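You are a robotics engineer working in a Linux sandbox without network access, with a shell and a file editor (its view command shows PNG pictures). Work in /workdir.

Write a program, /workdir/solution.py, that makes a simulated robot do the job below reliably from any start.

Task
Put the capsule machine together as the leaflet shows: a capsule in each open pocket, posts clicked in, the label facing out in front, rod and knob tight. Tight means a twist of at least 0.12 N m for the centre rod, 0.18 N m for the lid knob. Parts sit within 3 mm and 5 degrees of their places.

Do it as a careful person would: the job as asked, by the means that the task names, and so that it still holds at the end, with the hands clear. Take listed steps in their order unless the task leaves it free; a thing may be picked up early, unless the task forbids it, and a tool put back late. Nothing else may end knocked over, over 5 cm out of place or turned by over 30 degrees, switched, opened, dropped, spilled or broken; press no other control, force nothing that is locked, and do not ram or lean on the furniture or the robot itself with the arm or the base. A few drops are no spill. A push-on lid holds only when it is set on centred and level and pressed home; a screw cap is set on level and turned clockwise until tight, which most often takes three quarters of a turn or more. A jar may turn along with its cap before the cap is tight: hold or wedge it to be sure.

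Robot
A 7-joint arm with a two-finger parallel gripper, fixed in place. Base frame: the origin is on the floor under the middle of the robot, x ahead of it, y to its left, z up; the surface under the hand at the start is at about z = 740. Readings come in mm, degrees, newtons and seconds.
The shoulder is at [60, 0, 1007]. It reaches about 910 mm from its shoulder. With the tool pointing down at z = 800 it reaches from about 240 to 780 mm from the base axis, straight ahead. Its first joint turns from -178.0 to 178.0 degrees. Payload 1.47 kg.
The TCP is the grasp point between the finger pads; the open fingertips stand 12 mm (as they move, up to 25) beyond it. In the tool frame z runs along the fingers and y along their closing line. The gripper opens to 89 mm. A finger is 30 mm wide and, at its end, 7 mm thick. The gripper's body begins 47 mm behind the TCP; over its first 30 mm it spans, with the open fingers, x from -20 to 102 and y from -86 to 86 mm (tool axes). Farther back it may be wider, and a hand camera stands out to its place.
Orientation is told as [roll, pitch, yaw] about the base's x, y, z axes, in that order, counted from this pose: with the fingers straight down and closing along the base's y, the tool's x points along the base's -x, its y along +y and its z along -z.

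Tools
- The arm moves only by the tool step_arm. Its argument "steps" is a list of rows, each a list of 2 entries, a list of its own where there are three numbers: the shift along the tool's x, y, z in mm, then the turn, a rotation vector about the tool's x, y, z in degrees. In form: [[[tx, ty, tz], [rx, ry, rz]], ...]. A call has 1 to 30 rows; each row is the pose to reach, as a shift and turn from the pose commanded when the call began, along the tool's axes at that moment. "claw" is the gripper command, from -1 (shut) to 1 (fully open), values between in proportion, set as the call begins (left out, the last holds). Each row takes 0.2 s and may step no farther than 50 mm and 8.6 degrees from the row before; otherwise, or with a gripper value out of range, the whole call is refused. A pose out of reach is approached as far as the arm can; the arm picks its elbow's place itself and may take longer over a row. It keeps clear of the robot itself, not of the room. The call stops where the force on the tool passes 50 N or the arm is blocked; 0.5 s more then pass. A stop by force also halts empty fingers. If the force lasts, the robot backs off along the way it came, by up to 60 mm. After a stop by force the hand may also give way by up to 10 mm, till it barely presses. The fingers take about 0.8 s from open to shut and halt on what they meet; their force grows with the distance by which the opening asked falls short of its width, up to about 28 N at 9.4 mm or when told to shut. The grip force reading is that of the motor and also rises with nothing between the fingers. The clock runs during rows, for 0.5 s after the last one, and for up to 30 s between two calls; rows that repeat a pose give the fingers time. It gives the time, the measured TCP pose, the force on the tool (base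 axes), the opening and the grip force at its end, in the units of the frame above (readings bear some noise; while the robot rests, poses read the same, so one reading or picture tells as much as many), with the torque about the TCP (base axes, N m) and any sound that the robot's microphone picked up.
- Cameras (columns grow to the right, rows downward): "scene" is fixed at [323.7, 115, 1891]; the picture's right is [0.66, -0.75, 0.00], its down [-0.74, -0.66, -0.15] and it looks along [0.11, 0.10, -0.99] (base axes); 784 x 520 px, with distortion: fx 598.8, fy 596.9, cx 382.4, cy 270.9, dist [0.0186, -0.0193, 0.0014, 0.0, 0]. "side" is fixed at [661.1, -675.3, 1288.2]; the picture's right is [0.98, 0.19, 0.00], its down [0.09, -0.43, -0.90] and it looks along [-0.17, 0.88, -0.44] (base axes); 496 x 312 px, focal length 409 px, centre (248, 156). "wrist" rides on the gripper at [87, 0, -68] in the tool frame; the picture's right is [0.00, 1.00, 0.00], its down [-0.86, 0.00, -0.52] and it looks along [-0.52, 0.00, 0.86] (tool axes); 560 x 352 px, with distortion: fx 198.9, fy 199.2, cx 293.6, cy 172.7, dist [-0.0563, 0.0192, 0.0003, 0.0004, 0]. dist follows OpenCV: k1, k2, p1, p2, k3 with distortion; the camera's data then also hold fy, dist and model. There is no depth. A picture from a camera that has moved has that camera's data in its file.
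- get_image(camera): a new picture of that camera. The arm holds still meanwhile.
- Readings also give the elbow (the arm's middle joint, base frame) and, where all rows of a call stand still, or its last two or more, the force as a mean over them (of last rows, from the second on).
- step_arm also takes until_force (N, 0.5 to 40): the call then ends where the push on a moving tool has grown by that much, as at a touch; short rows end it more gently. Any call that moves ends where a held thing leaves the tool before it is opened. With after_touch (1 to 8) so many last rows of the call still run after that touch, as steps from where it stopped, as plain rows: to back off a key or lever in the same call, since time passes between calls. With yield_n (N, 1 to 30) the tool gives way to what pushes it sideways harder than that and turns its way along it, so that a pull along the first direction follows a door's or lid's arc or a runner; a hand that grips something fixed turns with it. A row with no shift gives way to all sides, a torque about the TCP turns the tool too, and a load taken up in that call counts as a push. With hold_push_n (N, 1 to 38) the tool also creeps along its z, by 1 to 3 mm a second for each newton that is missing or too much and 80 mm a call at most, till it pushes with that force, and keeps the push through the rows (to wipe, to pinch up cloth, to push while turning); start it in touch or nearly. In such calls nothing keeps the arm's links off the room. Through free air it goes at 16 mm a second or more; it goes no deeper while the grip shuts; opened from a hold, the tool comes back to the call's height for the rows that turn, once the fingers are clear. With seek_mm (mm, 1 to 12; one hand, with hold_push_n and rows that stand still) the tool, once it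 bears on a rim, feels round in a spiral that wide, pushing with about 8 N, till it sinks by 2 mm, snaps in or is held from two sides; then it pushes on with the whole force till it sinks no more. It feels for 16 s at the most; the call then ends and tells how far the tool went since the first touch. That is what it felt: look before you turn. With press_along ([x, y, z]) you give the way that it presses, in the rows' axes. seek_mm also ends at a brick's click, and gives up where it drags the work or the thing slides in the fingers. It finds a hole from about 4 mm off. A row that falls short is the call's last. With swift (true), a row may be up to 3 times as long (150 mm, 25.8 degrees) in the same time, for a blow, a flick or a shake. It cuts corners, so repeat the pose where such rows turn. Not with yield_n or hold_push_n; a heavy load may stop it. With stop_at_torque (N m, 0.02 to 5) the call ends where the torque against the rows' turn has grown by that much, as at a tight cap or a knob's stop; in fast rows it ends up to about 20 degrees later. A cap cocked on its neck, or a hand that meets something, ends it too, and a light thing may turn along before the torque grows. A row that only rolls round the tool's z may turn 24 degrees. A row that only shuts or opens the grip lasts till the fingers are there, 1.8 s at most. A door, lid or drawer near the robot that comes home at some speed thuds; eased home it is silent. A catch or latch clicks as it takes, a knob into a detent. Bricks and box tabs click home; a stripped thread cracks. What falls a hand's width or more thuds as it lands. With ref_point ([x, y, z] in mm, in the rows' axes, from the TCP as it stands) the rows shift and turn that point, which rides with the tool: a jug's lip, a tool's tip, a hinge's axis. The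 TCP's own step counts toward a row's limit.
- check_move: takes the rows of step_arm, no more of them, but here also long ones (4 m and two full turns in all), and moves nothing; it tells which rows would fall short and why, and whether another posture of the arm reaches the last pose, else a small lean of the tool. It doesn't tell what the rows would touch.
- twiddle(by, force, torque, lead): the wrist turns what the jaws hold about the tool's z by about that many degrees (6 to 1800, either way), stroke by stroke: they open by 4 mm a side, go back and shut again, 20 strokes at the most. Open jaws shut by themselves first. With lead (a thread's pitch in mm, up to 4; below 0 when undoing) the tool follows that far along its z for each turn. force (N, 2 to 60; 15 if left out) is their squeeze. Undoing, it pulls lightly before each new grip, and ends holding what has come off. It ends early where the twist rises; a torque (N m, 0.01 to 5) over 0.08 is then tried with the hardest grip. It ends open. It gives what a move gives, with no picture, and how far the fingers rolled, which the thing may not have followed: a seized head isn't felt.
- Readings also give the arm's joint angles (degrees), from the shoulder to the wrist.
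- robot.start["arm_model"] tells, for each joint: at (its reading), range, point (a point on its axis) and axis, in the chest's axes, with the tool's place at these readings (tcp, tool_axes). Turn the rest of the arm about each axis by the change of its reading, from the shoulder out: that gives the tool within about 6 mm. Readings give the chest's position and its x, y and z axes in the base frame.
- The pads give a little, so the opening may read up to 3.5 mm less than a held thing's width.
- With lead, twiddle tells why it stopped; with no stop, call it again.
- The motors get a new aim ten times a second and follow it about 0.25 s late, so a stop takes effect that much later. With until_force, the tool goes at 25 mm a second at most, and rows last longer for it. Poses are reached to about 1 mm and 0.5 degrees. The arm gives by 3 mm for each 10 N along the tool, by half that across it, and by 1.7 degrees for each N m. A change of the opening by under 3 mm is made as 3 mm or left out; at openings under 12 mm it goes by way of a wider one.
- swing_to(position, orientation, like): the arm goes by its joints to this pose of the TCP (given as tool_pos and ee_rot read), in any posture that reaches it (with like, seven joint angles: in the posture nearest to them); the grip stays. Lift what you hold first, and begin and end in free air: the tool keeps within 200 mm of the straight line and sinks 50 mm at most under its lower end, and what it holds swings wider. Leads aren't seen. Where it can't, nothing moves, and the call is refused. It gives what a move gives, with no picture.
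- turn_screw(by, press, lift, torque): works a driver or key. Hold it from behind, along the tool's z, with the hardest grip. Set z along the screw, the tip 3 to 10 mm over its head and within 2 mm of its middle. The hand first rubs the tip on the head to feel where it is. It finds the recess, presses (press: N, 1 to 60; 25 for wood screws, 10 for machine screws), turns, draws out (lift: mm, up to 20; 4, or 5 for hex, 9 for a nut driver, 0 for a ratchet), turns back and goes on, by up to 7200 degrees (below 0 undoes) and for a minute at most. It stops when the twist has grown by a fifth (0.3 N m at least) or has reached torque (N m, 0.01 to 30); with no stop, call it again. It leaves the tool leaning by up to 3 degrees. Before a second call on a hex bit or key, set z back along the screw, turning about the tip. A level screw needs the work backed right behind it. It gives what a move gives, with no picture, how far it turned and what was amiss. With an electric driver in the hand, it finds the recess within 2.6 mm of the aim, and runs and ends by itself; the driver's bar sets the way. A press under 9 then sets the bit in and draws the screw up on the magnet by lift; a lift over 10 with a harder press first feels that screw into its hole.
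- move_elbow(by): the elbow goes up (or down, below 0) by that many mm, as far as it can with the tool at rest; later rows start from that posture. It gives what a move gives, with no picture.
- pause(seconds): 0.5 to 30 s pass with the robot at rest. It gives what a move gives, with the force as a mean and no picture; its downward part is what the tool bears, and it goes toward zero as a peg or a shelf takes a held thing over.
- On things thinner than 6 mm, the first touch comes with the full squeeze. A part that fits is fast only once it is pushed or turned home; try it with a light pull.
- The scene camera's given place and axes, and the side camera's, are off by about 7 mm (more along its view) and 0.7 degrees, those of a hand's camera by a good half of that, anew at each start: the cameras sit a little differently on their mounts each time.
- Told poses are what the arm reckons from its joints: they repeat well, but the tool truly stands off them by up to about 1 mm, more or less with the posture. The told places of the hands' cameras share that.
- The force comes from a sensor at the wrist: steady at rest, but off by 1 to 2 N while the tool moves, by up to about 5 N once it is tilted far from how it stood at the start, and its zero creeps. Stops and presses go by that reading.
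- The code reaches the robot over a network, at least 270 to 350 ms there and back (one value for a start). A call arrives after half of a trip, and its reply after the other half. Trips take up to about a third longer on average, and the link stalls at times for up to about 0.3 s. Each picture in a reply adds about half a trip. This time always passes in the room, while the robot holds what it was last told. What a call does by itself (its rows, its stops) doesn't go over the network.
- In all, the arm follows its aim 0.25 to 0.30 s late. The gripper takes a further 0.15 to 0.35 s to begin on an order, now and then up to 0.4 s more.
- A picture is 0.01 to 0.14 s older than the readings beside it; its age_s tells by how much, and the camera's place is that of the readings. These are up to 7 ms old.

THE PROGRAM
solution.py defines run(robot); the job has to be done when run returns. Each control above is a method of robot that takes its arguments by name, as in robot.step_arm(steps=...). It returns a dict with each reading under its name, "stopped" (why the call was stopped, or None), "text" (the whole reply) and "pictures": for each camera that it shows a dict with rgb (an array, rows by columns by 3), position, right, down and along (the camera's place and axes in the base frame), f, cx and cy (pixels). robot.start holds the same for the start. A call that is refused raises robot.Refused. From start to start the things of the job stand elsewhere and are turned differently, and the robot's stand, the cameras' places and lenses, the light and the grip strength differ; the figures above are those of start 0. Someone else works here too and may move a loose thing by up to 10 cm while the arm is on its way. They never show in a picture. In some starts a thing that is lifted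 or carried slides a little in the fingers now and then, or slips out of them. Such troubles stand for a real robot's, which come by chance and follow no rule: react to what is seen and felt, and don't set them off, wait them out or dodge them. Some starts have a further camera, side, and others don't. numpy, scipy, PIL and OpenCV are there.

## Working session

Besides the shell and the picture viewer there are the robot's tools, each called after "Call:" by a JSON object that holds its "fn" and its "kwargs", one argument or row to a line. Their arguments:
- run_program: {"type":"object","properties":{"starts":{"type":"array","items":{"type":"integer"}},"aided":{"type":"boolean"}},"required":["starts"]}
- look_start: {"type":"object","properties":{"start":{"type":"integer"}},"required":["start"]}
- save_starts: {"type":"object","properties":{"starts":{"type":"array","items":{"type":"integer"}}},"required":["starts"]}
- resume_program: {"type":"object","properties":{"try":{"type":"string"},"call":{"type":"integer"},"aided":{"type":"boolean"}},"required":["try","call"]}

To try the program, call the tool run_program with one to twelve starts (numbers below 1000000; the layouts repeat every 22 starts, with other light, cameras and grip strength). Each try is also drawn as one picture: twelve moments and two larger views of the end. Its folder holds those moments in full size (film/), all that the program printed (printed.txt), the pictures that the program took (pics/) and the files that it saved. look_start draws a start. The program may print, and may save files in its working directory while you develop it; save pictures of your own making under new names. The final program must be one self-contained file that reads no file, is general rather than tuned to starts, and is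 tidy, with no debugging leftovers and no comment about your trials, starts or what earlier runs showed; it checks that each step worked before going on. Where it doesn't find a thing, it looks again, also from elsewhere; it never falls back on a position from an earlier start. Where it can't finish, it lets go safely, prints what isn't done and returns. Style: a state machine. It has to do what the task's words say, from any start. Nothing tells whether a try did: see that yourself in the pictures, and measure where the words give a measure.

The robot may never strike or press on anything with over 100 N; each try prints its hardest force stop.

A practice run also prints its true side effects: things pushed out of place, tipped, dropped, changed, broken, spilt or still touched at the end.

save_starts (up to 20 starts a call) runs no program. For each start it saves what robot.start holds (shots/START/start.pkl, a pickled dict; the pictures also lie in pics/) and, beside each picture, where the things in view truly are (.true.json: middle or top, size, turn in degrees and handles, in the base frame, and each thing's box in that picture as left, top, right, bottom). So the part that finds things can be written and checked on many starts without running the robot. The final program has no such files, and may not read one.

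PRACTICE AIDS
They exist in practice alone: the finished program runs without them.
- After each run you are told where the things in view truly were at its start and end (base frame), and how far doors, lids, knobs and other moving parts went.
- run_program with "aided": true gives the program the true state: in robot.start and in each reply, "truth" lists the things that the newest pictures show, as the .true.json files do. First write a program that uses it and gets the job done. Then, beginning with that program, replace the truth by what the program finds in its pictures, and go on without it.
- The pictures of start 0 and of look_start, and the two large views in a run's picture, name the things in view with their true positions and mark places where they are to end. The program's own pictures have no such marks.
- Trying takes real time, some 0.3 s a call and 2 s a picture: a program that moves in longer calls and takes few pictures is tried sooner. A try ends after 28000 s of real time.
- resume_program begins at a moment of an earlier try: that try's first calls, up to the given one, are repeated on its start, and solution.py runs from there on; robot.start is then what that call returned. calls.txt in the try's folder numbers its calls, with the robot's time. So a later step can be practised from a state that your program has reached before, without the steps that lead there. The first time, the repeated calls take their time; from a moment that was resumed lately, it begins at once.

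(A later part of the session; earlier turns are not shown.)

```bash
cd /workdir && sed -n 1,480p dev/src/7_job.py
```

```text
# ---------------------------------------------------------------- the parts and where they are

DECK_TOP = 99.0
THREAD_PITCH = 1.0
GLIMPSED = 0.33    # the least quality of a fit that is worth a closer look
SEEN = 0.45        # that counts where a thing is expected
SURE = 0.6         # and where it is not


class Part:
    def __init__(self, name, shape, place=None, slot=None, base=None, symmetry=None):
        self.name, self.shape = name, shape
        self.place = place    # where it belongs, in the body's frame
        self.seat = place     # where it was seen to sit, in the body's frame
        self.slot = slot      # where it waits, in the rack's frame
        self.base = base      # the part with some play that it goes onto
        self.symmetry = shape.symmetry if symmetry is None else symmetry
        self.pose = None      # in the base frame, while it is not in the machine
        self.seated = False
        self.done = False


def leaflet_order():
    deck = Part("deck plate", DECK, frame(z=DECK_TOP - 5))
    wheel = Part("capsule wheel", WHEEL, frame(z=DECK_TOP), base=deck)
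    rod = Part("centre rod", ROD, frame(z=71), ROD_SLOT, base=deck)
    return [
        Part("coin drawer", DRAWER, frame(-32, -12, 10)),
        Part("coin mechanism", MECHANISM, frame(-30, -72.6, 42)),
        deck,
        wheel,
        Part("brush plate", BRUSH, frame(38, 0, DECK_TOP), base=deck),
        *[Part(f"capsule {i}", CAPSULE, frame(*POCKETS[i], DECK_TOP), base=wheel) for i in (1, 2, 3)],
        rod,
        *[Part(f"post {i + 1}", POST, frame(*SOCKETS[i], 88), POST_SLOTS[i]) for i in range(4)],
        Part("front pane", PANE, frame(0, -71, 100), PANE_SLOTS[0], symmetry=1),
        *[Part(f"plain pane {i}", PANE, frame(yaw=90 * i) @ frame(0, -71, 100), PANE_SLOTS[i])
          for i in (1, 2, 3)],
        Part("lid", LID, frame(z=193), symmetry=2),
        Part("lid knob", KNOB, frame(z=218.6), base=rod),
    ]


def slot_rises(shape):
    return range(0, 33 if shape is ROD else 1, 4)


def stands_on_table(pose):
    return tilt_of(pose) < 4 and abs(pose[2, 3] - TABLE) < 2.5


class Scene:
    """What is known about the things on the table."""

    def __init__(self):
        self.table = None
        self.body, self.leaflet = Part("machine body", BODY), Part("leaflet", LEAFLET)
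        self.rack = Part("rack", RACK)
        self.parts = leaflet_order()
        self.everything = [self.body, self.leaflet, self.rack, Part("brush stand", STAND), *self.parts]
        self.fixtures = [(PEDESTAL, frame(z=TABLE))]

    def things(self, *left_out):
        return self.fixtures + [(p.shape, self.body.pose @ p.seat if p.seated else p.pose)
                                for p in self.everything if p.pose is not None and p not in left_out]

    def place_of(self, part):
        play = part.base.seat @ inverse(part.base.place) if part.base else np.eye(4)
        return self.body.pose @ play @ part.place

    def slots_for(self, part):
        return [self.rack.pose @ p.slot for p in self.parts if p.shape is part.shape and p.slot is not None]

    def in_rack(self, part, pose):
        """Whether a part stands in a slot; the rod may stand high in its deep one."""
        return tilt_of(pose) < 10 and any(gap(pose, shifted(slot, rise * UP))[0] < 6
                                          for slot in self.slots_for(part) for rise in slot_rises(part.shape))

    def free_slots(self, part):
        taken = [rider.pose for rider in self.riders(self.rack) if rider is not part]
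        return [slot for slot in self.slots_for(part) if all(gap(slot, pose)[0] > 6 for pose in taken)]

    def riders(self, thing):
        if thing is self.rack:
            return [p for p in self.parts if not p.seated and p.pose is not None and self.in_rack(p, p.pose)]
        return [p for p in self.parts if p.seated and thing is self.body]

    def put(self, thing, pose):
        """Notes a thing's new pose; what stands in the rack goes along with it."""
        if thing is self.rack and thing.pose is not None:
            pose = min(look_alikes(pose, 2), key=lambda alike: gap(alike, thing.pose)[1])
            for rider in self.riders(thing):
                rider.pose = pose @ inverse(thing.pose) @ rider.pose
        thing.pose = pose

    def take_stock(self, pictures, shapes=tuple(PATCHES), left_out=None):
        """Finds whatever stands on the table and does not show clearly where it is believed to be."""
        for shape, thing in itertools.product(shapes, self.everything):
            if thing.shape is not shape or thing.seated or thing in (self.body, left_out):
                continue
            others, quality = self.things(thing, left_out, *self.riders(thing)), 0.0
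            if thing.pose is not None:
                views = by_view(pictures, thing.pose[:3, 3])
                pose, quality = locate(views, shape, [thing.pose], 6, others=others) if views else (thing.pose, 1.0)
                if quality > SEEN:
                    self.put(thing, pose)
            found = sightings(pictures, shape, self.table, others) if quality < 0.8 else []
            if found and found[0][1] > quality + 0.15: log(f"stock {thing.name} {quality:.2f} {show(found[0][0])} q {[round(q, 2) for _, q in found[:3]]}")  #D
            if found and found[0][1] > max(SEEN, quality + 0.15):
                self.put(thing, found[0][0])

    def find_machine(self, pictures):
        """Whether the machine, as far as it is built, shows at or near its pose."""
        riders = self.riders(self.body)
        machine = merged([(BODY, np.zeros(3)), *((p.shape, p.seat[:3, 3]) for p in riders if p.shape is not PANE)])
        before, others = self.body.pose, self.things(self.body, *riders)
        views = by_view(pictures, before[:3, 3])
        fits = [locate(views, machine, [before], 6, others=others) if views else (before, 1.0)]
        for seed in (seed for view in views for seed in view.blobs("red", TABLE + 80, 3000, 90000)):
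            if max(quality for _, quality in fits) < SEEN and np.linalg.norm(seed - before[:3, 3]) < 250:
                fits.append(locate(views, machine, all_turns(machine, seed), 30, keep=6))
        pose, quality = max(fits, key=lambda fit: fit[1])
        log(f"machine q {quality:.2f} {show(inverse(before) @ pose)}")  #D
        if quality > GLIMPSED and gap(pose, before)[0] > 2:
            self.body.pose = pose
        return quality > GLIMPSED

    def is_covered(self):
        return any(part.seated for part in self.parts if part.shape is LID)

    def fill_rack(self, pictures):
        """Tells from the label, if that shows, which way the rack stands and where its contents are."""
        options = list(itertools.product(look_alikes(self.rack.pose, 2), PANE_SLOTS, look_alikes(np.eye(4), 2)))
        shares = [label_share(pictures, rack @ slot @ turn) for rack, slot, turn in options]
        log(f"label {np.argmax(shares)} {np.sort(np.round(shares, 2))[-2:]}")  #D
        if max(shares) < 0.15:
            return False
        self.rack.pose, slot, turn = options[np.argmax(shares)]
        slots = [slot @ turn, *(other for other in PANE_SLOTS if other is not slot)]
        for pane, slot in zip((p for p in self.parts if p.shape is PANE), slots):
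            pane.slot = slot
        for part in self.parts:
            if part.slot is not None:
                part.pose = self.rack.pose @ part.slot
        return True

    def track(self, thing, pictures, part):
        """Follows small shifts of the body or the rack; tells whether it is still there, as far as that shows."""
        shape, others = BODY if thing is self.body else SLOTTED_RACK, self.things(thing)
        if (self.is_covered() or (part.shape is LID and len(pictures) == 1)
                or edges_shown(pictures, shape, thing.pose, others).sum() < 25):
            return True
        pose, quality = refine(pictures, shape, thing.pose, (2, 2, 0, 0, 0, 1), others, reaches=(5, 3, 2, 1.5, 1.2))
        log(f"body q {quality:.2f} {thing.name} {show(inverse(thing.pose) @ pose)}")  #D
        is_there = quality > SEEN + 0.04 * gap(pose, thing.pose)[0] * (thing is self.rack)
        if is_there:
            self.put(thing, pose)
        return is_there or len(by_view(pictures, thing.pose[:3, 3] + thing.shape.height * UP)) == 0

    def measure(self, pictures, part, guess):
        """Fits a loose part near a pose, with as much freedom as its way of resting leaves it."""
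        shape, others = part.shape, self.things(part)
        if part.slot is not None and tilt_of(guess) < 9:
            level = TABLE + part.slot[2, 3] if self.in_rack(part, guess) and shape is not ROD else guess[2, 3]
            foot = frame(*carry(guess, [0, 0, 7])[:2], level + 7, yaw_of(guess))
            if shape is PANE:
                leaning = [foot @ frame(roll=lean) @ frame(z=-7) for lean in np.arange(-8, 8.1, 0.5)]
                starts, spread = search(pictures[0], shape, leaning, 1, 8), (2, 0.7, 0, 1, 0, 1)
            else:
                starts, spread = [foot @ frame(z=-7)], (3, 3, 0, 1, 1, 2)
                starts += [start for picture in pictures for start in search(picture, shape, starts, 9)]
            pose, quality = max((refine(pictures, shape, start, spread, others, foot, (2, 1.5, 1.2, 1.2))
                                 for start in starts), key=lambda fit: fit[1], default=(guess, 0.0))
            if shape is not PANE:
                pose = frame(*carry(pose, [0, 0, shape.height - 13])[:2], level, yaw_of(pose))
        else:
            level = stands_on_table(guess) and shape is not BRUSH
            start = frame(*guess[:2, 3], TABLE, yaw_of(guess)) if level else guess
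            middle = frame(*carry(start, shape.middle))
            starts = [middle @ frame(yaw=turn) @ inverse(middle) @ start for turn in (0, -5, 5, -10, 10)]
            pose, quality = locate(pictures, shape, starts, 8, ON_TABLE if level else ANY_WAY, others)
        if len(pictures) > 1:
            free, support = refine(pictures, shape, pose, (4, 4, 4, 3, 3, 3), others, reaches=(5, 4, 3, 2, 1.5, 1.2))
            support *= colour_worth(pictures, shape, free, others)
            pose, quality = (free, support) if support > max(quality + 0.15, SURE) else (pose, quality)
        if tilt_of(pose) > TIPPED:
            flat, support = locate(pictures, shape, [flattened(shape, pose, others)], 5, ON_TABLE, others)
            if support > quality - 0.08 and np.linalg.norm(carry(flat - pose, shape.middle)) < 8:
                pose, quality = flat, support
        if shape is KNOB and tilt_of(guess) > TIPPED:
            pose, quality = max((fit_knob(pictures, flattened(shape, start, others), others) for start in starts),
                                key=lambda fit: fit[1])
        if not part.symmetry:
            pose = pose @ frame(yaw=yaw_of(inverse(pose) @ guess))
        return pose, quality

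    def sits_in_place(self, pictures, part):
        """Whether the pictures show a part at its place; if so, notes just how it sits."""
        place, proud = self.place_of(part), HANDLING[part.shape].proud
        spread, others = (2, 2, 0, 0, 0, 3 * bool(part.symmetry)), self.things(part)
        starts = [shifted(place, rise * UP) for rise in np.linspace(proud, 0, int(proud / 2) + 1)]
        starts += search(pictures[0], part.shape, starts, 3)
        pose, quality = max((refine(pictures, part.shape, start, spread, others) for start in starts),
                            key=lambda fit: fit[1] - 0.03 * np.linalg.norm((fit[0] - place)[:2, 3]))
        log(f"placed q {quality:.2f} {show(inverse(place) @ pose)}", pictures, [(part.shape, pose)])  #D
        pose[2, 3] = place[2, 3]
        distance, angle = gap(pose, place)
        quality *= colour_worth(pictures, part.shape, pose, others) > 0.5
        part.seated = quality > (SURE if part.shape in (PANE, ROD) else SEEN) and distance < 3 + bool(proud) and angle < 6
        if part.seated:
            part.seat, part.pose = inverse(self.body.pose) @ pose, pose
        return part.seated

    def likeliest(self, pictures, part, guesses, decoys):
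        """The best fit near any of guesses. Edges of other things don't count, nor do poses within them."""
        shape, others = part.shape, self.things(part)
        rests = {picture: unexplained(picture, others, self.table) for picture in pictures}
        hollows = [(shape, pose) for pose in (self.place_of(part), *self.free_slots(part))]
        best = None, 0.0
        for guess in guesses:
            views = by_view(pictures, carry(guess, shape.middle))[:3]
            if not views:
                continue
            pose, quality = self.measure(views, part, guess)
            if shape is KNOB:
                quality = fit_knob(views, pose, others)[1]
            else:
                quality = own_support([rests[view] for view in views], shape, pose, quality, others)
            skin = carry(pose, shape.skin)
            gaps = np.minimum(distance_to(skin, others, 30), skin[:, 2] - TABLE)
            gaps[(gaps < 0) & (distance_to(skin, hollows) < 5)] = 0
            quality *= np.interp(gaps.min(), [-6, -2, 8, 20], [0.3, 1, 1, 0.3])
            quality *= 0.7 ** min(sum(np.linalg.norm(carry(pose, shape.middle) - decoy) < 10 for decoy in decoys), 2)
            best = max(best, (pose, quality), key=lambda fit: fit[1])
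        return best

    def seek(self, close, wide, part, near, decoys, random):
        """The likeliest pose of a part that may be anywhere, but most likely near a point, and its quality."""
        pictures = close + wide
        for rider in self.riders(self.rack):
            views = by_view(pictures, carry(rider.pose, rider.shape.middle))[:3]
            pose, quality = self.measure(views, rider, rider.pose) if views and rider is not part else (None, 0.0)
            if quality > SEEN and self.in_rack(rider, pose):
                rider.pose = pose
        shape, others = part.shape, self.things(part)
        guesses = [shifted(self.place_of(part), HANDLING[shape].proud * UP),
                   *(shifted(slot, rise * UP) for slot in self.free_slots(part) for rise in slot_rises(shape))]
        if shape is PANE:
            guesses += [slot @ frame(z=10, roll=lean) for slot in self.free_slots(part) for lean in (-22, 22)]
        if shape is CAPSULE:
            guesses += [frame(*seed, pitch=180) for picture in wide
                        for seed in picture.blobs("orange", TABLE + shape.height, 550, 1300)]
        if part.pose is not None:
            guesses.append(part.pose)
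        if part.slot is None:
            guesses += [pose for pose, _ in sightings(pictures, shape, self.table, others)[:3]]
        pose, quality = self.likeliest(pictures, part, guesses, decoys)
        trail = f"{quality:.2f}"  #D
        grid = table_grid(self.table, 10, 15)
        nearby = [(close, grid[np.linalg.norm((grid - near)[:, :2], axis=1) < 150])] if close else []
        for views, seeds in (*nearby, (wide, grid)):
            if quality < 0.75 and len(seeds):
                hunted = self.likeliest(pictures, part, hunt(views, shape, seeds, self.table, others, random), decoys)
                trail += f" {hunted[1]:.2f}"  #D
                pose, quality = hunted if hunted[1] > quality + 0.05 else (pose, quality)
        log(f"search {trail} {pose is not None and show(pose)}", pictures, [(shape, pose)] * (pose is not None))  #D
        return pose, quality

    def way_round(self, pictures, part):
        """Which way round a found part lies, and the quality of the fit."""
        guesses = flips(part.shape, part.pose)
        ground = grounded([carry(part.pose, part.shape.middle)], self.things(part))[0]
        if part.shape in SQUAT:
            attitudes = [frame(), frame(pitch=180), *(frame(yaw=yaw, pitch=90) for yaw in range(0, 360, 30))]
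            guesses += [laid_on(part.shape, ground, attitude) for attitude in attitudes]
        if part.shape in (DRAWER, MECHANISM):
            lying = [laid_on(part.shape, ground, frame(yaw=yaw, pitch=90) @ frame(yaw=side))
                     for yaw in range(0, 360, 10) for side in range(0, 360 // part.symmetry, 90)]
            guesses += [pose for picture in pictures for pose in search(picture, part.shape, lying, 30)]
        pose, quality = self.likeliest(pictures, part, guesses, [])
        if part.shape is PANE and pose is not None:
            worth = (lambda flip: label_match(pictures, flip)) if part.symmetry == 1 else (lambda flip: flip[2, 2])
            pose = max(flips(PANE, pose), key=worth)
        if part.shape in MARKS and pose is not None:
            pose = max(flips(part.shape, pose)[::3], key=lambda flip: mark_match(pictures, part.shape, flip))
        log(f"confirm {quality:.2f} {pose is not None and show(pose)}", pictures, [(part.shape, pose)] * (pose is not None))  #D
        return pose, quality

# ---------------------------------------------------------------- the state machine

PATIENCE = 16    # setbacks with one part before the job is given up
HOVER = 16.0    # height over the first rim at which a carried part is measured
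PECKS = [np.zeros(3), *(radius * heading(360 * k / count + 180 * (k % 2))
                        for radius, count in ((0.9, 4), (1.5, 8), (2.4, 12)) for k in range(count))]


class Job:
    """Each state is a method that returns the next state; a Setback leads to the state recover."""

    def __init__(self, robot):
        self.robot, self.arm, self.scene = robot, Arm(robot), Scene()
        self.random = np.random.default_rng(0)
        self.part = None         # the part that is being fitted
        self.setbacks = 0        # with this part
        self.mishaps = 0         # setbacks since it was last picked up
        self.last_seen = None    # a point near which it should be
        self.decoys = []         # points at which something else looked like it
        self.grip = None
        self.failed_grips = []   # those that did not get hold of it where it lies now
        self.held = None         # its pose in the tool's frame
        self.first_held = None   # the same as the fingers shut
        self.is_felt = False     # its height in the fingers has been felt since
        self.source = None       # the pose from which it was taken
        self.turn = None         # which of its place's look-alike turns it goes to
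        self.aside = None        # the pose at which it is put down instead, for a new grip
        self.misfit = False      # it has to come out of its place again

    def run(self):
        state = self.survey
        while state is not None:
            self.arm.is_wary = self.setbacks > 0
            try:
                state = state()
            except (Setback, self.robot.Refused) as trouble:
                log("SETBACK")  #D
                print(f"{self.part.name if self.part else 'survey'}: {trouble}")
                self.setbacks += 1
                state = self.recover if self.setbacks <= PATIENCE + 4 else None
        left = [part.name for part in self.scene.parts if not part.done]
        print("Not done: " + ", ".join(left) if left else "The capsule machine is assembled.")

    # ---- states

    def survey(self):
        """Looks over the table, calibrates the hand camera on the machine body and finds the parts."""
        arm, scene = self.arm, self.scene
        arm.camera.correction = np.eye(4)
        pictures = self.sweep()
        scene.table = table_outline(pictures)
        if scene.table is None:
            raise Setback("the table does not show")
        found = [fit for picture in pictures for fit in sightings([picture], BODY, scene.table, [])]
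        body, support = calibrate(pictures, max(found, key=lambda fit: fit[1])[0]) if found else (None, 0.0)
        if support < SEEN:
            raise Setback("the machine body does not show")
        scene.body.pose = body
        scene.leaflet.pose = find_leaflet(pictures, scene.table, arm.kinematics.shoulder)
        scene.take_stock(pictures, [RACK])
        if scene.rack.pose is None:
            raise Setback("the rack does not show")
        if not scene.fill_rack(pictures):
            loaded = [*scene.things(), (Shape([box(143, 80, 0, 170)]), scene.rack.pose)]
            pictures += [arm.look_at(carry(side, [0, 0, 80]), 300, yaw_of(side) + 90, loaded, pitches=(-20, -10, -30))
                         for side in look_alikes(scene.rack.pose, 2)]
            if not scene.fill_rack(pictures):
                raise Setback("the label does not show")
        pictures += self.look_around(carry(body, [0, 0, 100]), 200, (135, 45, -45, -135))
        body, support = calibrate(pictures, body)
        if support < 0.6:
            raise Setback("the machine body does not show clearly")
        scene.body.pose, scene.table = facing_front(pictures, body), table_outline(pictures[:3])
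        log(f"calibrated {support:.2f} {show(arm.camera.correction)} body {show(scene.body.pose)} leaflet {scene.leaflet.pose is not None}")  #D
        scene.take_stock(pictures)
        scene.fixtures += [(SURROUNDINGS, frame(*(a + b) / 2, TABLE, bearing(b - a) - 90))
                           for a, b in table_sides(scene.table)[:2]]
        return self.next_part

    def next_part(self):
        if self.part is not None:
            self.part.done = True
        checkpoint(self)  #D
        self.part = next((part for part in self.scene.parts if not part.done), None)
        if self.part is None:
            return self.finish
        log(f"=== {self.part.name}")  #D
        self.setbacks, self.mishaps, self.decoys, self.failed_grips = 0, 0, [], []
        self.misfit, self.arm.sounds = False, ""
        self.last_seen = None if self.part.pose is None else self.part.pose[:3, 3]
        return self.sight_rod if self.part.shape is KNOB else self.approach

    def sight_rod(self):
        """Measures where the tip of the rod is, since the rod may lean a little."""
        scene, rod = self.scene, self.part.base
        place = scene.body.pose @ rod.place
        pictures = self.look_around(carry(place, ROD.height * UP), 160, (110, 0, -110))
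        fits = [refine(pictures, ROD_TIP, shifted(place, offset), (2, 2, 2, 0, 0, 0), scene.things(rod))
                for offset in [(0, 0), *oblong(1.5, 1.5)]]
        pose, quality = max(fits, key=lambda fit: fit[1])
        log(f"tip q {quality:.2f} {show(inverse(place) @ pose)}", pictures, [(ROD_TIP, pose)])  #D
        if quality > SEEN:
            rod.seat = inverse(scene.body.pose) @ shifted(place, (pose - place)[:2, 3])
        return self.approach

    def find(self):
        """Looks for the part all over the table and where it was last seen, then closely at what is found."""
        part, scene = self.part, self.scene
        wide = self.sweep()
        if not scene.find_machine(wide):
            raise Setback("the machine does not show")
        scene.take_stock(wide, left_out=part)
        if self.last_seen is None and part.shape in PATCHES:
            glimpses = sightings(wide, part.shape, scene.table, scene.things(part))
            self.last_seen = glimpses[0][0][:3, 3] if glimpses else None
        close = [] if self.last_seen is None else self.look_closely()
        if self.sits_right(close):
            return self.secure
        part.pose, quality = scene.seek(close, wide, part, self.last_seen, self.decoys, self.random)
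        if quality < GLIMPSED:
            part.pose = None
            raise Setback("it does not show anywhere")
        middle = carry(part.pose, part.shape.middle)
        if not close or np.linalg.norm((middle - self.last_seen)[:2]) > 50:
            before, self.last_seen = self.last_seen, middle
            close = self.look_closely()
            self.last_seen = before
            if self.sits_right(close):
                return self.secure
        part.pose, quality = scene.way_round(close, part)
        if quality < SEEN or (quality < SURE - 0.03 * len(self.decoys) and not scene.in_rack(part, part.pose)):
            part.pose = None
            self.decoys.append(middle)
            raise Setback("what looked like it is something else")
        self.last_seen = middle
        return self.approach

    def approach(self):
        """Measures the part from close by, and plans how to take it."""
        part, arm, scene = self.part, self.arm, self.scene
        if part.pose is None:
            return self.find
        if not self.plan(self.fresh_grips()):
            return self.make_room
        tool = part.pose @ self.grip.tool
        point, yaw = carry(tool, self.grip.pinch[:3, 3]), yaw_of(tool @ frame(yaw=90)) - 90
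        yaws = [yaw]
        if part.shape is BRUSH or not stands_on_table(part.pose):
            yaws.insert(0, yaw + np.copysign(75, (arm.kinematics.azimuth(point) - yaw) % 360 - 180))
        pictures = [arm.look_at(point, 170, each, scene.things()) for each in yaws][::-1]
        if scene.in_rack(part, part.pose) and not scene.track(scene.rack, pictures, part) and self.setbacks % 3 < 2:
            raise Setback("the rack is not where it was")
        pose, quality = scene.measure(pictures, part, part.pose)
        log(f"close q {quality:.2f} change {show(inverse(part.pose) @ pose)} at {show(pose)}", pictures, [(part.shape, pose)])  #D
        if quality < SEEN + 0.05 - 0.03 * self.setbacks:
            raise Setback("it is not where it was seen")
        distance, angle = gap(part.pose, pose)
        part.pose, self.last_seen = pose, carry(pose, part.shape.middle)
        if (distance > 3 or angle > 4 or tilt_of(pose) > TIPPED) and not self.plan(self.fresh_grips()):
            return self.make_room
        return self.grasp

    def make_room(self):
        """Chooses what to do about a part that cannot be gripped as it lies."""
        pose, is_pane = self.part.pose, self.part.shape is PANE
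        if is_pane and abs(pose[2, 1]) > 0.7:
            return self.slide_pane
        if is_pane and pose[2, 2] > 0.7 and self.mishaps < 2 and self.raising(pose).play > 1:
            return self.raise_pane
        return self.slide

    def slide(self):
        """Draws a part that cannot be gripped into the open by its top."""
        part, scene = self.part, self.scene
        middle, skin = carry(part.pose, part.shape.middle), carry(part.pose, part.shape.skin)
        others = scene.things(part)
        options = [sliding_moves([middle[:2], middle[:2] + 70 * unit((spot - middle)[:2])])
                   for spot in free_spots(scene.table, self.arm.kinematics.shoulder, others, middle, 8)]
        options.sort(key=lambda moves: hindrance(skin, moves, others))
        top = skin[skin[:, 2] > skin[:, 2].max() - 3].mean(0)
        has_moved = not scene.in_rack(part, part.pose) and self.drag(options, top, 0, 4)
        raise Setback("it was slid into the open" if has_moved else "there is no way to grip it")

    def slide_pane(self):
        """Draws a flat pane along till its top edge overhangs the table. If need be, it is first turned in the open."""
        part, scene, kinematics = self.part, self.scene, self.arm.kinematics
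        middle, skin, others = carry(part.pose, PANE.middle), carry(part.pose, PANE.skin), scene.things(part)
        if self.raising(part.pose).play > 3 and self.mishaps < 2 and abs(middle[2] - TABLE) < 8:
            return self.raise_pane
        ends = [end for end in ledges(scene.table, kinematics.shoulder)
                if self.mishaps < 2 or np.linalg.norm(end - middle) > 60]
        least, route, turn = np.inf, None, 0
```

```bash
cd /workdir && sed -n 480,990p dev/src/7_job.py
```

```text
        least, route, turn = np.inf, None, 0
        for (cost, way), angle in itertools.product(roomy_routes(scene.table, kinematics, others, skin, middle, ends),
                                                    sorted(range(-180, 180, 15), key=abs)):
            cost += 2 * abs(angle) + 150 * bool(angle)
            play = self.raising(frame(*way[-1], angle) @ shifted(part.pose, -middle)).play if cost < least else 0
            cost += 50 * max(14 - play, 0)
            if play > 6 and cost < least:
                least, route, turn = cost, way, angle
        if route is None:
            raise Setback("there is no room at the table's edge")
        if turn:
            spots = free_spots(scene.table, kinematics.shoulder, others, middle)
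            route = roomy_routes(scene.table, kinematics, others, skin, middle, spots)[0][1]
        self.mishaps = 0
        if not self.drag([sliding_moves(route, turn)], middle + 2 * UP, WIDE_OPEN, 6):
            return self.slide
        raise Setback("it lies flat and was slid along")

    def raise_pane(self):
        """Tips up a pane that leans, or overhangs the table's edge, and shuts the fingers on it."""
        part, arm, things = self.part, self.arm, self.scene.things()
        raising = self.raising(part.pose)
        part.pose, way = raising.pane, raising.way
        self.mishaps += 1
        if not self.plan([raising.grip]):
            raise Setback("there is no way to raise it")
        part.pose = raising.pane
        arm.set_jaws(raising.opening)
        arm.travel(way[0], things)
        if not arm.follow([row for a, b in zip(way, way[1:]) for row in between(a, b, 4, 2)], until_force=6):
            raise Setback("the fingers ran into something")
        log(f"raised play {raising.play:.0f} F {arm.reply['ft_force']}", [arm.picture()], [(PANE, part.pose)])  #D
        self.shut_on(self.grip)
        return self.lift

    def grasp(self):
        """Shuts the fingers on the part. On corners of the lid's ten-sided boss, they go on to its flats."""
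        part, arm = self.part, self.arm
        self.failed_grips.append(self.grip)
        if part.shape is PANE and self.scene.in_rack(part, part.pose):
            self.straddle_pane()
        else:
            self.reach_round(part.pose, self.grip)
        self.shut_on(self.grip)
        self.failed_grips = []
        if part.shape is LID and arm.opening > self.grip.width + 1 and self.mishaps < 2:
            self.mishaps += 1
            arm.set_jaws(self.grip.loose)
            self.withdraw(self.grip.depth + 20)
            part.pose = part.pose @ frame(yaw=90)
            return self.approach
        return self.lift

    def lift(self):
        part, arm = self.part, self.arm
        self.source, self.mishaps, self.misfit, self.is_felt = part.pose, 0, False, False
        miss = carry(inverse(arm.pose), (part.pose @ self.grip.tool)[:3, 3])
        self.held = self.first_held = frame(miss[0], 0, miss[2]) @ inverse(self.grip.tool)
        arm.gripped = arm.opening
        log(f"grip w {arm.opening} F {arm.reply['ft_force']} miss {miss.round(1)}")  #D
        in_rack, bearing_before = self.scene.in_rack(part, self.source), arm.reply["ft_force"][2]
        start = arm.aim
        if not arm.move(shifted(start, HANDLING[part.shape].draw * UP), 10):
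            raise Setback("it does not come up")
        log(f"lifted F {arm.reply['ft_force']}")  #D
        if in_rack and arm.reply["ft_force"][2] < bearing_before - 3.5:
            arm.move(start, 4, until_force=12)
            self.let_go()
            raise Setback("it sticks in the rack")
        return self.settle if part.shape is PANE and not in_rack else self.bring

    def settle(self):
        """Sets the foot of a long part on the table, to feel how far it has slid in the fingers.
        A pane, which then stands square by itself, is gripped anew."""
        part, arm, others = self.part, self.arm, self.scene.things(self.part)
        poses = np.array(self.stopovers(True)[1])
        margins = arm.kinematics.solve(frame(z=45) @ poses @ inverse(self.first_held))[1]
        pose = best_station(arm.kinematics, poses[margins > 2], self.grip, self.grip.loose, 45, others)[1]
        self.is_felt = True
        if pose is None:
            return self.bring
        target = pose @ inverse(self.first_held)
        arm.travel(shifted(target, 45 * UP), others, carry(self.held, part.shape.skin))
        for _ in range(2):
            arm.move(shifted(target, -12 * UP), 2, until_force=3.5)
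        log(f"settled {(arm.pose - target)[2, 3]:.1f} fit {show(inverse(self.first_held) @ self.held)}")  #D
        if part.shape is PANE:
            arm.gripped, self.first_held, target = 0.0, inverse(self.grip.tool), pose @ self.grip.tool
            arm.set_jaws(self.grip.loose)
            arm.move(shifted(arm.aim, (target - arm.aim)[2, 3] * UP), 4, until_force=6)
            arm.move(target, 4, until_force=6)
            self.shut_on(self.grip)
            arm.gripped = arm.opening
        self.held = self.first_held = self.first_held @ frame(z=(target - arm.pose)[2, 3])
        arm.move(shifted(arm.aim, 25 * UP), 10)
        return self.bring

    def bring(self):
        """Carries the part over its goal, and measures there how it sits in the hand."""
        part, arm, scene = self.part, self.arm, self.scene
        hover = shifted(self.goal() @ inverse(self.held), (self.catches()[0] + HOVER) * UP)
        arm.travel(hover, scene.things(part), carry(self.held, part.shape.skin))
        picture = arm.picture()
        doubt = 0.7 if self.mishaps or self.is_felt else 2
        self.held = fit_in_hand(picture, part.shape, self.first_held, self.grip.pinch, doubt, not self.is_felt)
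        part.pose = picture.tool @ self.held
        if part.slot is not None and not self.is_felt and gap(self.held, self.first_held)[0] > 3:
            return self.settle
        if self.aside is None and not scene.track(scene.body, [picture], part):
            self.mishaps += 1
            raise Setback("the machine is not where it was")
        if self.aside is not None and scene.in_rack(part, self.aside):
            slot = inverse(scene.rack.pose) @ self.aside
            scene.track(scene.rack, [picture], part)
            self.aside = scene.rack.pose @ slot
        return self.insert

    def insert(self):
        """Lowers the part by feel; where it catches on a rim, tries again a little to the side."""
        part, arm, handling = self.part, self.arm, HANDLING[self.part.shape]
        goal, catches = self.goal(), np.array(self.catches())
        slack = max(catches.min() - 15, handling.proud + 3.3)
        if self.aside is not None:
            slack = max(slack, 6 if self.scene.in_rack(part, goal) else 20)
        stretch = (3, 0.7, 0) if part.shape is PANE else (1, 1, 0)
        height = catches[0] + HOVER - 3
        for peck in PECKS[:13 if self.setbacks == 0 else None]:
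            target = shifted(goal @ inverse(self.held), carry(frame(yaw=yaw_of(goal)), peck * stretch))
            start = shifted(target, height * UP)
            lifted = shifted(arm.aim, max(start[2, 3] - arm.aim[2, 3], 0) * UP)
            arm.follow([*between(arm.aim, lifted, 10, 5), *between(lifted, start, 10, 3)])
            height = self.sink(target, catches, 4)
            if height > slack and abs(catches - height).min() > 4:
                height = self.sink(target, catches, 11)
            log(f"sunk {show(inverse(goal) @ arm.pose @ self.held)} F {arm.reply['ft_force']} M {arm.reply['moment']}")  #D
            if height < -5:
                raise Setback("it meets nothing where its seat should be")
            if height < slack:
                break
            height += 3.5
        else:
            raise Setback("it does not go in")
        in_line = np.linalg.norm((arm.pose - goal)[:2, 3]) < 2 and tilt_of(arm.pose @ POINT_DOWN) < 2
        return self.screw if handling.torque and in_line and self.aside is None else self.release

    def release(self):
        self.let_go()
        self.arm.set_jaws(self.grip.loose)
        self.withdraw(self.grip.depth + 20)
        if self.aside is None:
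            return self.check
        raise Setback("it was put down for a new grip")

    def check(self):
        """Looks whether the part sits in its place."""
        part, scene = self.part, self.scene
        stopped_short = (part.pose - scene.place_of(part))[2, 3] > 3.5 and not HANDLING[part.shape].proud
        picture = self.arm.picture()
        scene.track(scene.body, [picture], part)
        if not scene.sits_in_place([picture], part):
            raise Setback("it does not show in its place")
        return self.probe if stopped_short else self.secure

    def secure(self):
        last_steps = {ROD: self.screw, KNOB: self.screw, POST: self.click, PANE: self.probe}
        return last_steps.get(self.part.shape, self.next_part)

    def probe(self):
        """Feels whether the part has gone all the way in."""
        self.misfit = self.feel_top() > 2.5
        self.withdraw(20)
        if self.misfit:
            raise Setback("it does not go all the way in")
        return self.read_label if self.part.shape is PANE and self.part.symmetry == 1 else self.next_part

    def read_label(self):
        pane, things = self.part.pose, self.scene.things()
        pictures = [self.arm.look_at(carry(pane, LABEL.mean(0)), 200, yaw_of(side) + 90, things)
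                    for side in look_alikes(pane, 2)]
        outward, inward = (label_match(pictures, side) for side in look_alikes(pane, 2))
        log(f"reads {outward:.2f} {inward:.2f}", pictures, [(PANE, pane)])  #D
        self.misfit = inward > outward + 0.2
        if self.misfit:
            raise Setback("its label faces in")
        return self.next_part

    def click(self):
        """Presses on the post with the shut fingers, harder step by step, till it is heard to click."""
        arm = self.arm
        before = self.feel_top()
        for _ in range(12):
            if "snap" in arm.sounds or "click" in arm.sounds or arm.reply["ft_force"][2] > 40:
                break
            arm.move(shifted(arm.aim, -3 * UP), 1.5)
        log(f"press F {arm.reply['ft_force']} {arm.pose[2, 3]:.1f} {arm.sounds}")  #D
        after = self.feel_top(again=True)
        self.withdraw(20)
        if after > 2.5 or not ("snap" in arm.sounds or "click" in arm.sounds or after < max(before - 1, 0.8)):
            self.misfit = after > 4 or self.setbacks % 2 == 1
            raise Setback("it does not click in")
        return self.next_part

    def screw(self):
        """Turns the rod or the knob by its top, stroke by stroke, till it is hard to turn."""
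        part, arm, handling = self.part, self.arm, HANDLING[self.part.shape]
        if arm.gripped:
            self.let_go()
            part.seated = True
        else:
            rise = self.feel_top()
            self.withdraw(20)
            self.take_in_place(grips(part.shape)[:1], rise)
        for _ in range(int(handling.proud / THREAD_PITCH / 2.5) + 3):
            arm.call("twiddle", by=900, lead=THREAD_PITCH, torque=handling.torque)
            log(f"twiddle {arm.pose[2, 3]:.1f} {extra(arm.reply)}")  #D
            if arm.stopped:
                break
        verdict = arm.stopped
        arm.set_jaws(self.grip.loose)
        self.withdraw(self.grip.depth + 20)
        self.scene.track(self.scene.body, [arm.picture()], part)
        rise = self.feel_top()
        self.withdraw(20)
        if rise > 2.2:
            self.take_in_place(grips(part.shape)[:1], rise)
            self.misfit = bool(verdict) or rise > handling.proud - 1
            if verdict:
                arm.call("twiddle", by=-900, lead=-THREAD_PITCH)
            raise Setback("it does not screw down")
        return self.tighten

    def tighten(self):
        """Gives the last twist in small steps, and measures it at rest. The rod's thin shaft would
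        slip in the fingers, so it is taken by its collar."""
        arm, shape = self.arm, self.part.shape
        asked = HANDLING[shape].torque
        collar = [Grip(ROD, frame(z=72, pitch=tilt), 22, -np.sign(tilt) * 9, 6) for tilt in (-40, -50, 55)]
        self.grip, pose = self.station(collar if shape is ROD else grips(shape)[:9], 0)
        self.reach_round(pose, self.grip)
        axis = frame(*carry(arm.pose, self.grip.pinch[:3, 3]))
        zero, torques = arm.torque_about(axis), [0.0]
        self.shut_on(self.grip)
        while len(torques) < 30 and min(torques[-2:]) < asked + 0.06 and torques[-1] < asked + 0.12:
            arm.follow([axis @ frame(yaw=-turn) @ inverse(axis) @ arm.aim for turn in (0.5, 1, 1)])
            torques.append(arm.torque_about(axis) - zero)
        arm.set_jaws(self.grip.loose)
        torque = max(torques) - max(arm.torque_about(axis) - zero, 0)
        log(f"torques {np.round(torques, 2).tolist()} zero {zero:.2f} {arm.torque_about(axis):.2f} -> {torque:.2f}")  #D
        self.withdraw(self.grip.depth + 20)
        if torque < asked + 0.03:
            raise Setback("it is not tight yet")
        print(f"{self.part.name}: tight at {torque:.2f} N m")
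        return self.next_part

    def recover(self):
        """With the part in hand, tries once more and then puts it back; else draws back and looks anew."""
        arm = self.arm
        if arm.gripped:
            self.mishaps += 1
            if self.mishaps > 1 or self.setbacks > PATIENCE:
                self.aside = self.resting_place()
            if self.mishaps < 5 and self.setbacks < PATIENCE + 3:
                return self.settle if self.part.slot is not None and self.mishaps % 2 else self.bring
            arm.move(shifted(arm.aim, (TABLE - arm.aim[2, 3]) * UP), 4, until_force=4)
        if self.held is not None:
            self.let_go()
        if arm.opening < WIDE_OPEN - 5:
            arm.set_jaws(max(arm.opening + 7, 14))
            self.withdraw(45)
        if self.setbacks > PATIENCE:
            return self.finish
        return self.survey if self.part is None else self.find

    def finish(self):
        self.arm.rise_to(TABLE + 380)

    # ---- what the states share

    def sweep(self):
        """Pictures of the whole table from high up, from a little elsewhere after each setback."""
        arm = self.arm
        overview = Picture(self.robot.start["pictures"]["scene"], Camera())
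        green = overview.on_level(np.argwhere(overview.colours["green"])[::20, ::-1], TABLE)
        ahead = np.percentile(arm.kinematics.azimuth(green), [3, 97]).mean() + (0, 8, -8)[self.setbacks % 3]
        side = np.copysign(36, arm.kinematics.azimuth(arm.pose[:3, 3]) - ahead)
        pictures = []
        for azimuth in (ahead + side, ahead, ahead - side):
            eye = arm.kinematics.shoulder + 475 * heading(azimuth)
            pose = frame(*eye[:2], TABLE + 440, azimuth + 180, 33) @ POINT_DOWN @ frame(*-arm.camera.mount[:3, 3])
            room = room_for(hand(WIDE_OPEN).skin, [pose], self.scene.things())[0]
            arm.travel(shifted(pose, max(TRAVEL_ROOM + 5 - room, 0) * UP), self.scene.things())
            pictures.append(arm.picture())
        return pictures

    def look_around(self, point, distance, turns):
        facing, pictures = self.arm.kinematics.azimuth(point) + 180, []
        for turn in turns:
            pictures.append(self.arm.look_at(point, distance, facing + turn, self.scene.things(),
                                             pitches=(15, 0, 30, 50, 70), unlike=pictures))
        return pictures

    def look_closely(self):
        spot = grounded([self.last_seen], self.scene.things(self.part))[0] + 20 * UP
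        distance = 190 if self.part.shape in SQUAT and self.setbacks % 2 == 0 else 250
        return self.look_around(spot, distance, 25 * (self.setbacks % 3 - 1) + np.array([100, 0, -100]))

    def sits_right(self, pictures):
        """Whether close pictures show the part in its place after all."""
        part, scene = self.part, self.scene
        part.seated = False
        top = carry(scene.place_of(part), part.shape.height * UP)
        views = [p for p in by_view(pictures, top) if np.linalg.norm((p.pose[:3, 3] - top)[:2]) < 170]
        return (len(views) > 1 and scene.track(scene.body, views, part)
                and not self.misfit and scene.sits_in_place(views, part))

    def stopovers(self, is_held=False):
        """Poses at which the part may be put down: in the rack, standing, leaning and lying."""
        part, shape, scene, kinematics = self.part, self.part.shape, self.scene, self.arm.kinematics
        slots = [pose for slot in scene.free_slots(part) for pose in look_alikes(slot, shape.symmetry)]
        points = free_spots(scene.table, kinematics.shoulder, scene.things(part), part.pose[:3, 3])
        standing = [laid_on(shape, point, frame(yaw=yaw)) for point in points for yaw in range(0, 360, 45)]
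        leaning = [laid_on(shape, point, frame(yaw=yaw, pitch=SAFE_LEAN[shape]) @ frame(yaw=side))
                   for point, yaw, side in itertools.product(points, range(0, 360, 45), range(0, 360, 90))
                   if shape in SAFE_LEAN]
        lying = [laid_on(shape, point, frame(yaw=kinematics.azimuth(point) + yaw, pitch=90) @ frame(yaw=side))
                 for yaw, point, side in itertools.product((45, -45, 0, 90, -90), points, range(0, 360, 90))
                 if side * (shape.symmetry or 4) < 360 and shape not in (DECK, WHEEL, PANE, LID)]
        return slots, standing * (is_held or part.slot is None), leaning, lying

    def fresh_grips(self):
        """The part's grips, without those that are much like one that has failed twice."""
        return [grip for grip in grips(self.part.shape)
                if sum(max(gap(grip.tool, failed.tool)) < 12 for failed in self.failed_grips) < 2]

    def plan(self, options):
        """Chooses a grip that leads to the part's place or, failing that, to a spot for a better grip."""
        part, kinematics, handling = self.part, self.arm.kinematics, HANDLING[self.part.shape]
        place, others = self.scene.place_of(part), self.scene.things(part)
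        others = [(shape, frame(*pose[:3, 3], yaw_of(pose)) if shape is PANE and tilt_of(pose) < 10 else pose)
                  for shape, pose in others]    # panes that lean in their slots give way
        slots, standing, leaning, lying = self.stopovers()

        def choice(some, source, targets, rise=handling.draw + 5):
            return targets and choose_grip(kinematics, part.shape, some, look_alikes(source, part.symmetry),
                                           targets, rise, others)

        def upright_choice(some, source):
            return (choice(some, source, look_alikes(place, part.symmetry), handling.catches[0] + HOVER)
                    or choice(some, source, slots) or choice(some, source, standing) or choice(some, source, leaning))

        chosen = upright_choice(options, part.pose)
        if not chosen:
            options = [grip for grip in options if choice([grip], part.pose, look_alikes(part.pose, part.symmetry))]
            legs = (choice(options, part.pose, [pose]) for pose in lying
                    if gap(pose, part.pose)[0] > 40 or pose[:3, 2] @ part.pose[:3, 2] < 0.9)
            chosen = next((leg for leg in legs if leg and upright_choice(grips(part.shape), leg[2])), None)
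        if chosen:
            self.grip, part.pose, target = chosen
            self.turn, self.aside = inverse(place) @ target, target if gap(place, target)[0] > 1 else None
            log(f"plan grip {show(self.grip.tool @ POINT_DOWN)} pinch {self.grip.pinch[[0, 2], 3].round()} {'' if self.aside is None else show(target)}")  #D
        return bool(chosen)

    def resting_place(self):
        """Where to put down a part that does not go in; after a failure there, anywhere in the open."""
        part, scene, kinematics = self.part, self.scene, self.arm.kinematics
        others, rise = scene.things(part), HANDLING[part.shape].draw + 5
        for poses in itertools.islice(filter(None, self.stopovers()), self.mishaps // 4, None):
            pose = best_station(kinematics, poses, self.grip, self.grip.loose, rise, others)[1]
            if pose is not None:
                return pose
        return laid_on(part.shape, free_spots(scene.table, kinematics.shoulder, others, part.pose[:3, 3])[0], self.source)

    def raising(self, pose):
        """The best way to tip up the pane from a pose; a plain one that lies flat has two edges to choose from."""
        others = self.scene.things(self.part)
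        if abs(pose[2, 1]) <= 0.7:
            return Righting(pose, grips(PANE)[0], others)
        alikes = [flip for flip in flips(PANE, pose) if flip[2, 1] * pose[2, 1] > 0][:self.part.symmetry]
        return max((Raising(self.arm.kinematics, self.scene.table, alike, grip, others)
                    for alike in alikes for grip in grips(PANE)[:2]), key=lambda option: option.play)

    def drag(self, options, top, opening, push):
        """Bears on a point of the part and takes it through the first of some runs of moves that is in reach."""
        part, arm, scene = self.part, self.arm, self.scene
        ways = (pressing_way(arm.kinematics, moves, top, opening, scene.things(part)) for moves in options)
        tools = next(filter(len, ways), None)
        if tools is None:
            return False
        log(f"slide {len(tools)} of {len(options[0])} opening {opening} to {show(tools[-1] @ inverse(tools[0]) @ part.pose)}")  #D
        arm.set_jaws(opening)
        arm.travel(shifted(tools[0], 30 * UP), scene.things())
        arm.move(shifted(tools[0], -8 * UP), 2, until_force=3)
        tools = [*[tools[0]] * 5, *tools]
        for first in range(0, len(tools), 15):
            rows = [shifted(tool, (arm.aim - tool)[2, 3] * UP) for tool in tools[first:first + 15]]
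            arm.follow(rows, hold_push_n=push, press_along=(-arm.aim[2, :3]).tolist())
            log(f"slid {np.round(gap(arm.pose, rows[-1]), 1)} F {arm.reply['ft_force']} M {arm.reply['moment']}")  #D
            if arm.stopped or np.linalg.norm(arm.reply["ft_force"][:2]) > 2 * push + 3:
                break
        part.pose = shifted(arm.pose, (tools[0] - arm.pose)[2, 3] * UP) @ inverse(tools[0]) @ part.pose
        self.last_seen, self.failed_grips = carry(part.pose, part.shape.middle), []
        self.withdraw(30)
        return True

    def goal(self):
        return self.scene.place_of(self.part) @ self.turn if self.aside is None else self.aside

    def catches(self):
        handling = HANDLING[self.part.shape]
        return handling.catches if self.aside is None else (handling.draw - 12,)

    def reach_round(self, pose, grip):
        """Slides the open fingers onto a part at a pose."""
        arm, tool = self.arm, pose @ grip.tool
        arm.set_jaws(grip.wide)
        arm.travel(tool @ frame(z=-grip.depth - 12), self.scene.things())
        self.feel_way_to(tool)

    def feel_way_to(self, tool):
        slack = 3 if len(self.failed_grips) < 2 else 7
        if not self.arm.move(tool, 4, until_force=6) and gap(self.arm.pose, tool)[0] > slack:
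            raise Setback("the fingers ran into something")

    def straddle_pane(self):
        """Pushes a pane in the rack upright by its very top before the fingers go down round it.
        Leaning, it may be too near the next one, and would wedge in its slot as it came up."""
        part, grip = self.part, self.grip
        waist = part.pose @ frame(z=7)
        upright = frame(*waist[:3, 3], yaw_of(waist)) @ frame(z=-7)
        shallow = shifted(upright, (PANE.height - 4.5 - carry(grip.tool, hand(grip.wide).skin)[:, 2].min()) * UP)
        self.reach_round(shifted(shallow, carry(part.pose - upright, PANE.height * UP)), grip)
        self.feel_way_to(shallow @ grip.tool)
        self.feel_way_to(upright @ grip.tool)
        part.pose = upright

    def shut_on(self, grip):
        self.arm.set_jaws(0)
        if self.arm.opening < 1:
            self.decoys.append(self.last_seen)
        if abs(self.arm.opening - grip.width) > 1.5 + 0.05 * grip.width:
            raise Setback(f"the fingers shut to {self.arm.opening} mm instead of {grip.width} mm")

    def station(self, options, rise):
        """The first of some grips that reaches the part in its place, and the part's pose for it."""
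        poses = look_alikes(shifted(self.scene.body.pose @ self.part.seat, rise * UP), self.part.symmetry)
        for grip in options:
            pose = best_station(self.arm.kinematics, poses, grip, grip.wide, 15, self.scene.things(self.part))[1]
            if pose is not None:
                return grip, pose
        raise Setback("it cannot be reached in its place")

    def take_in_place(self, options, rise):
        self.grip, pose = self.station(options, rise)
        self.reach_round(pose, self.grip)
        self.shut_on(self.grip)

    def feel_top(self, again=False):
        """Sets the shut fingertips on the part and tells how far it stands over its place."""
        arm, shape = self.arm, self.part.shape
        if again:
            arm.move(shifted(arm.pose, 4 * UP))
        else:
            self.grip, pose = self.station(fingertips_on(shape), 0)
            arm.set_jaws(0)
            arm.travel(shifted(pose @ self.grip.tool, (HANDLING[shape].proud + 8) * UP), self.scene.things())
        arm.move(shifted(arm.aim, -24 * UP), 1.2, until_force=3.5)
        rise = (arm.pose @ self.grip.pinch - self.scene.place_of(self.part))[2, 3] - shape.height
        log(f"top {rise:.1f} F {arm.reply['ft_force']} lean {tilt_of(arm.pose @ POINT_DOWN):.0f}")  #D
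        if rise < -4:
            self.misfit = True
            raise Setback("it is not in its place")
        return rise

    def sink(self, target, catches, force):
        """Goes down till the push has grown by force, slowly near each rim; tells the height over target."""
        heights = [self.arm.aim[2, 3] - target[2, 3]]
        while heights[-1] > -8:
            near_rim = abs(np.r_[catches, HANDLING[self.part.shape].proud] - heights[-1] + 3).min() < 6
            heights.append(heights[-1] - (1.5 if near_rim else 4))
        if len(heights) > 1:
            self.arm.follow([shifted(target, height * UP) for height in heights[1:]], until_force=force)
        return self.arm.pose[2, 3] - target[2, 3]

    def let_go(self):
        """Notes that the part no longer rides with the hand."""
        self.part.pose = self.arm.pose @ self.held
        self.last_seen = carry(self.part.pose, self.part.shape.middle)
        if not self.arm.gripped:
            self.part.pose = None
        self.arm.gripped, self.held = 0.0, None

    def withdraw(self, distance):
        """Draws the fingers back and opens them wide as soon as there is room."""
        arm = self.arm
        back = arm.aim @ frame(z=-distance)
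        higher = [shifted(back, rise * UP) for rise in range(20, 160, 20)]
        room = room_for(hand(WIDE_OPEN).skin, higher, self.scene.things())
        arm.follow([*between(arm.aim, back, 15, 5), *between(back, higher[np.argmax(room > 5)], 20, 5)])
        arm.set_jaws(WIDE_OPEN)


def run(robot):
    return debug_run(robot)  #D
    Job(robot).run()
```

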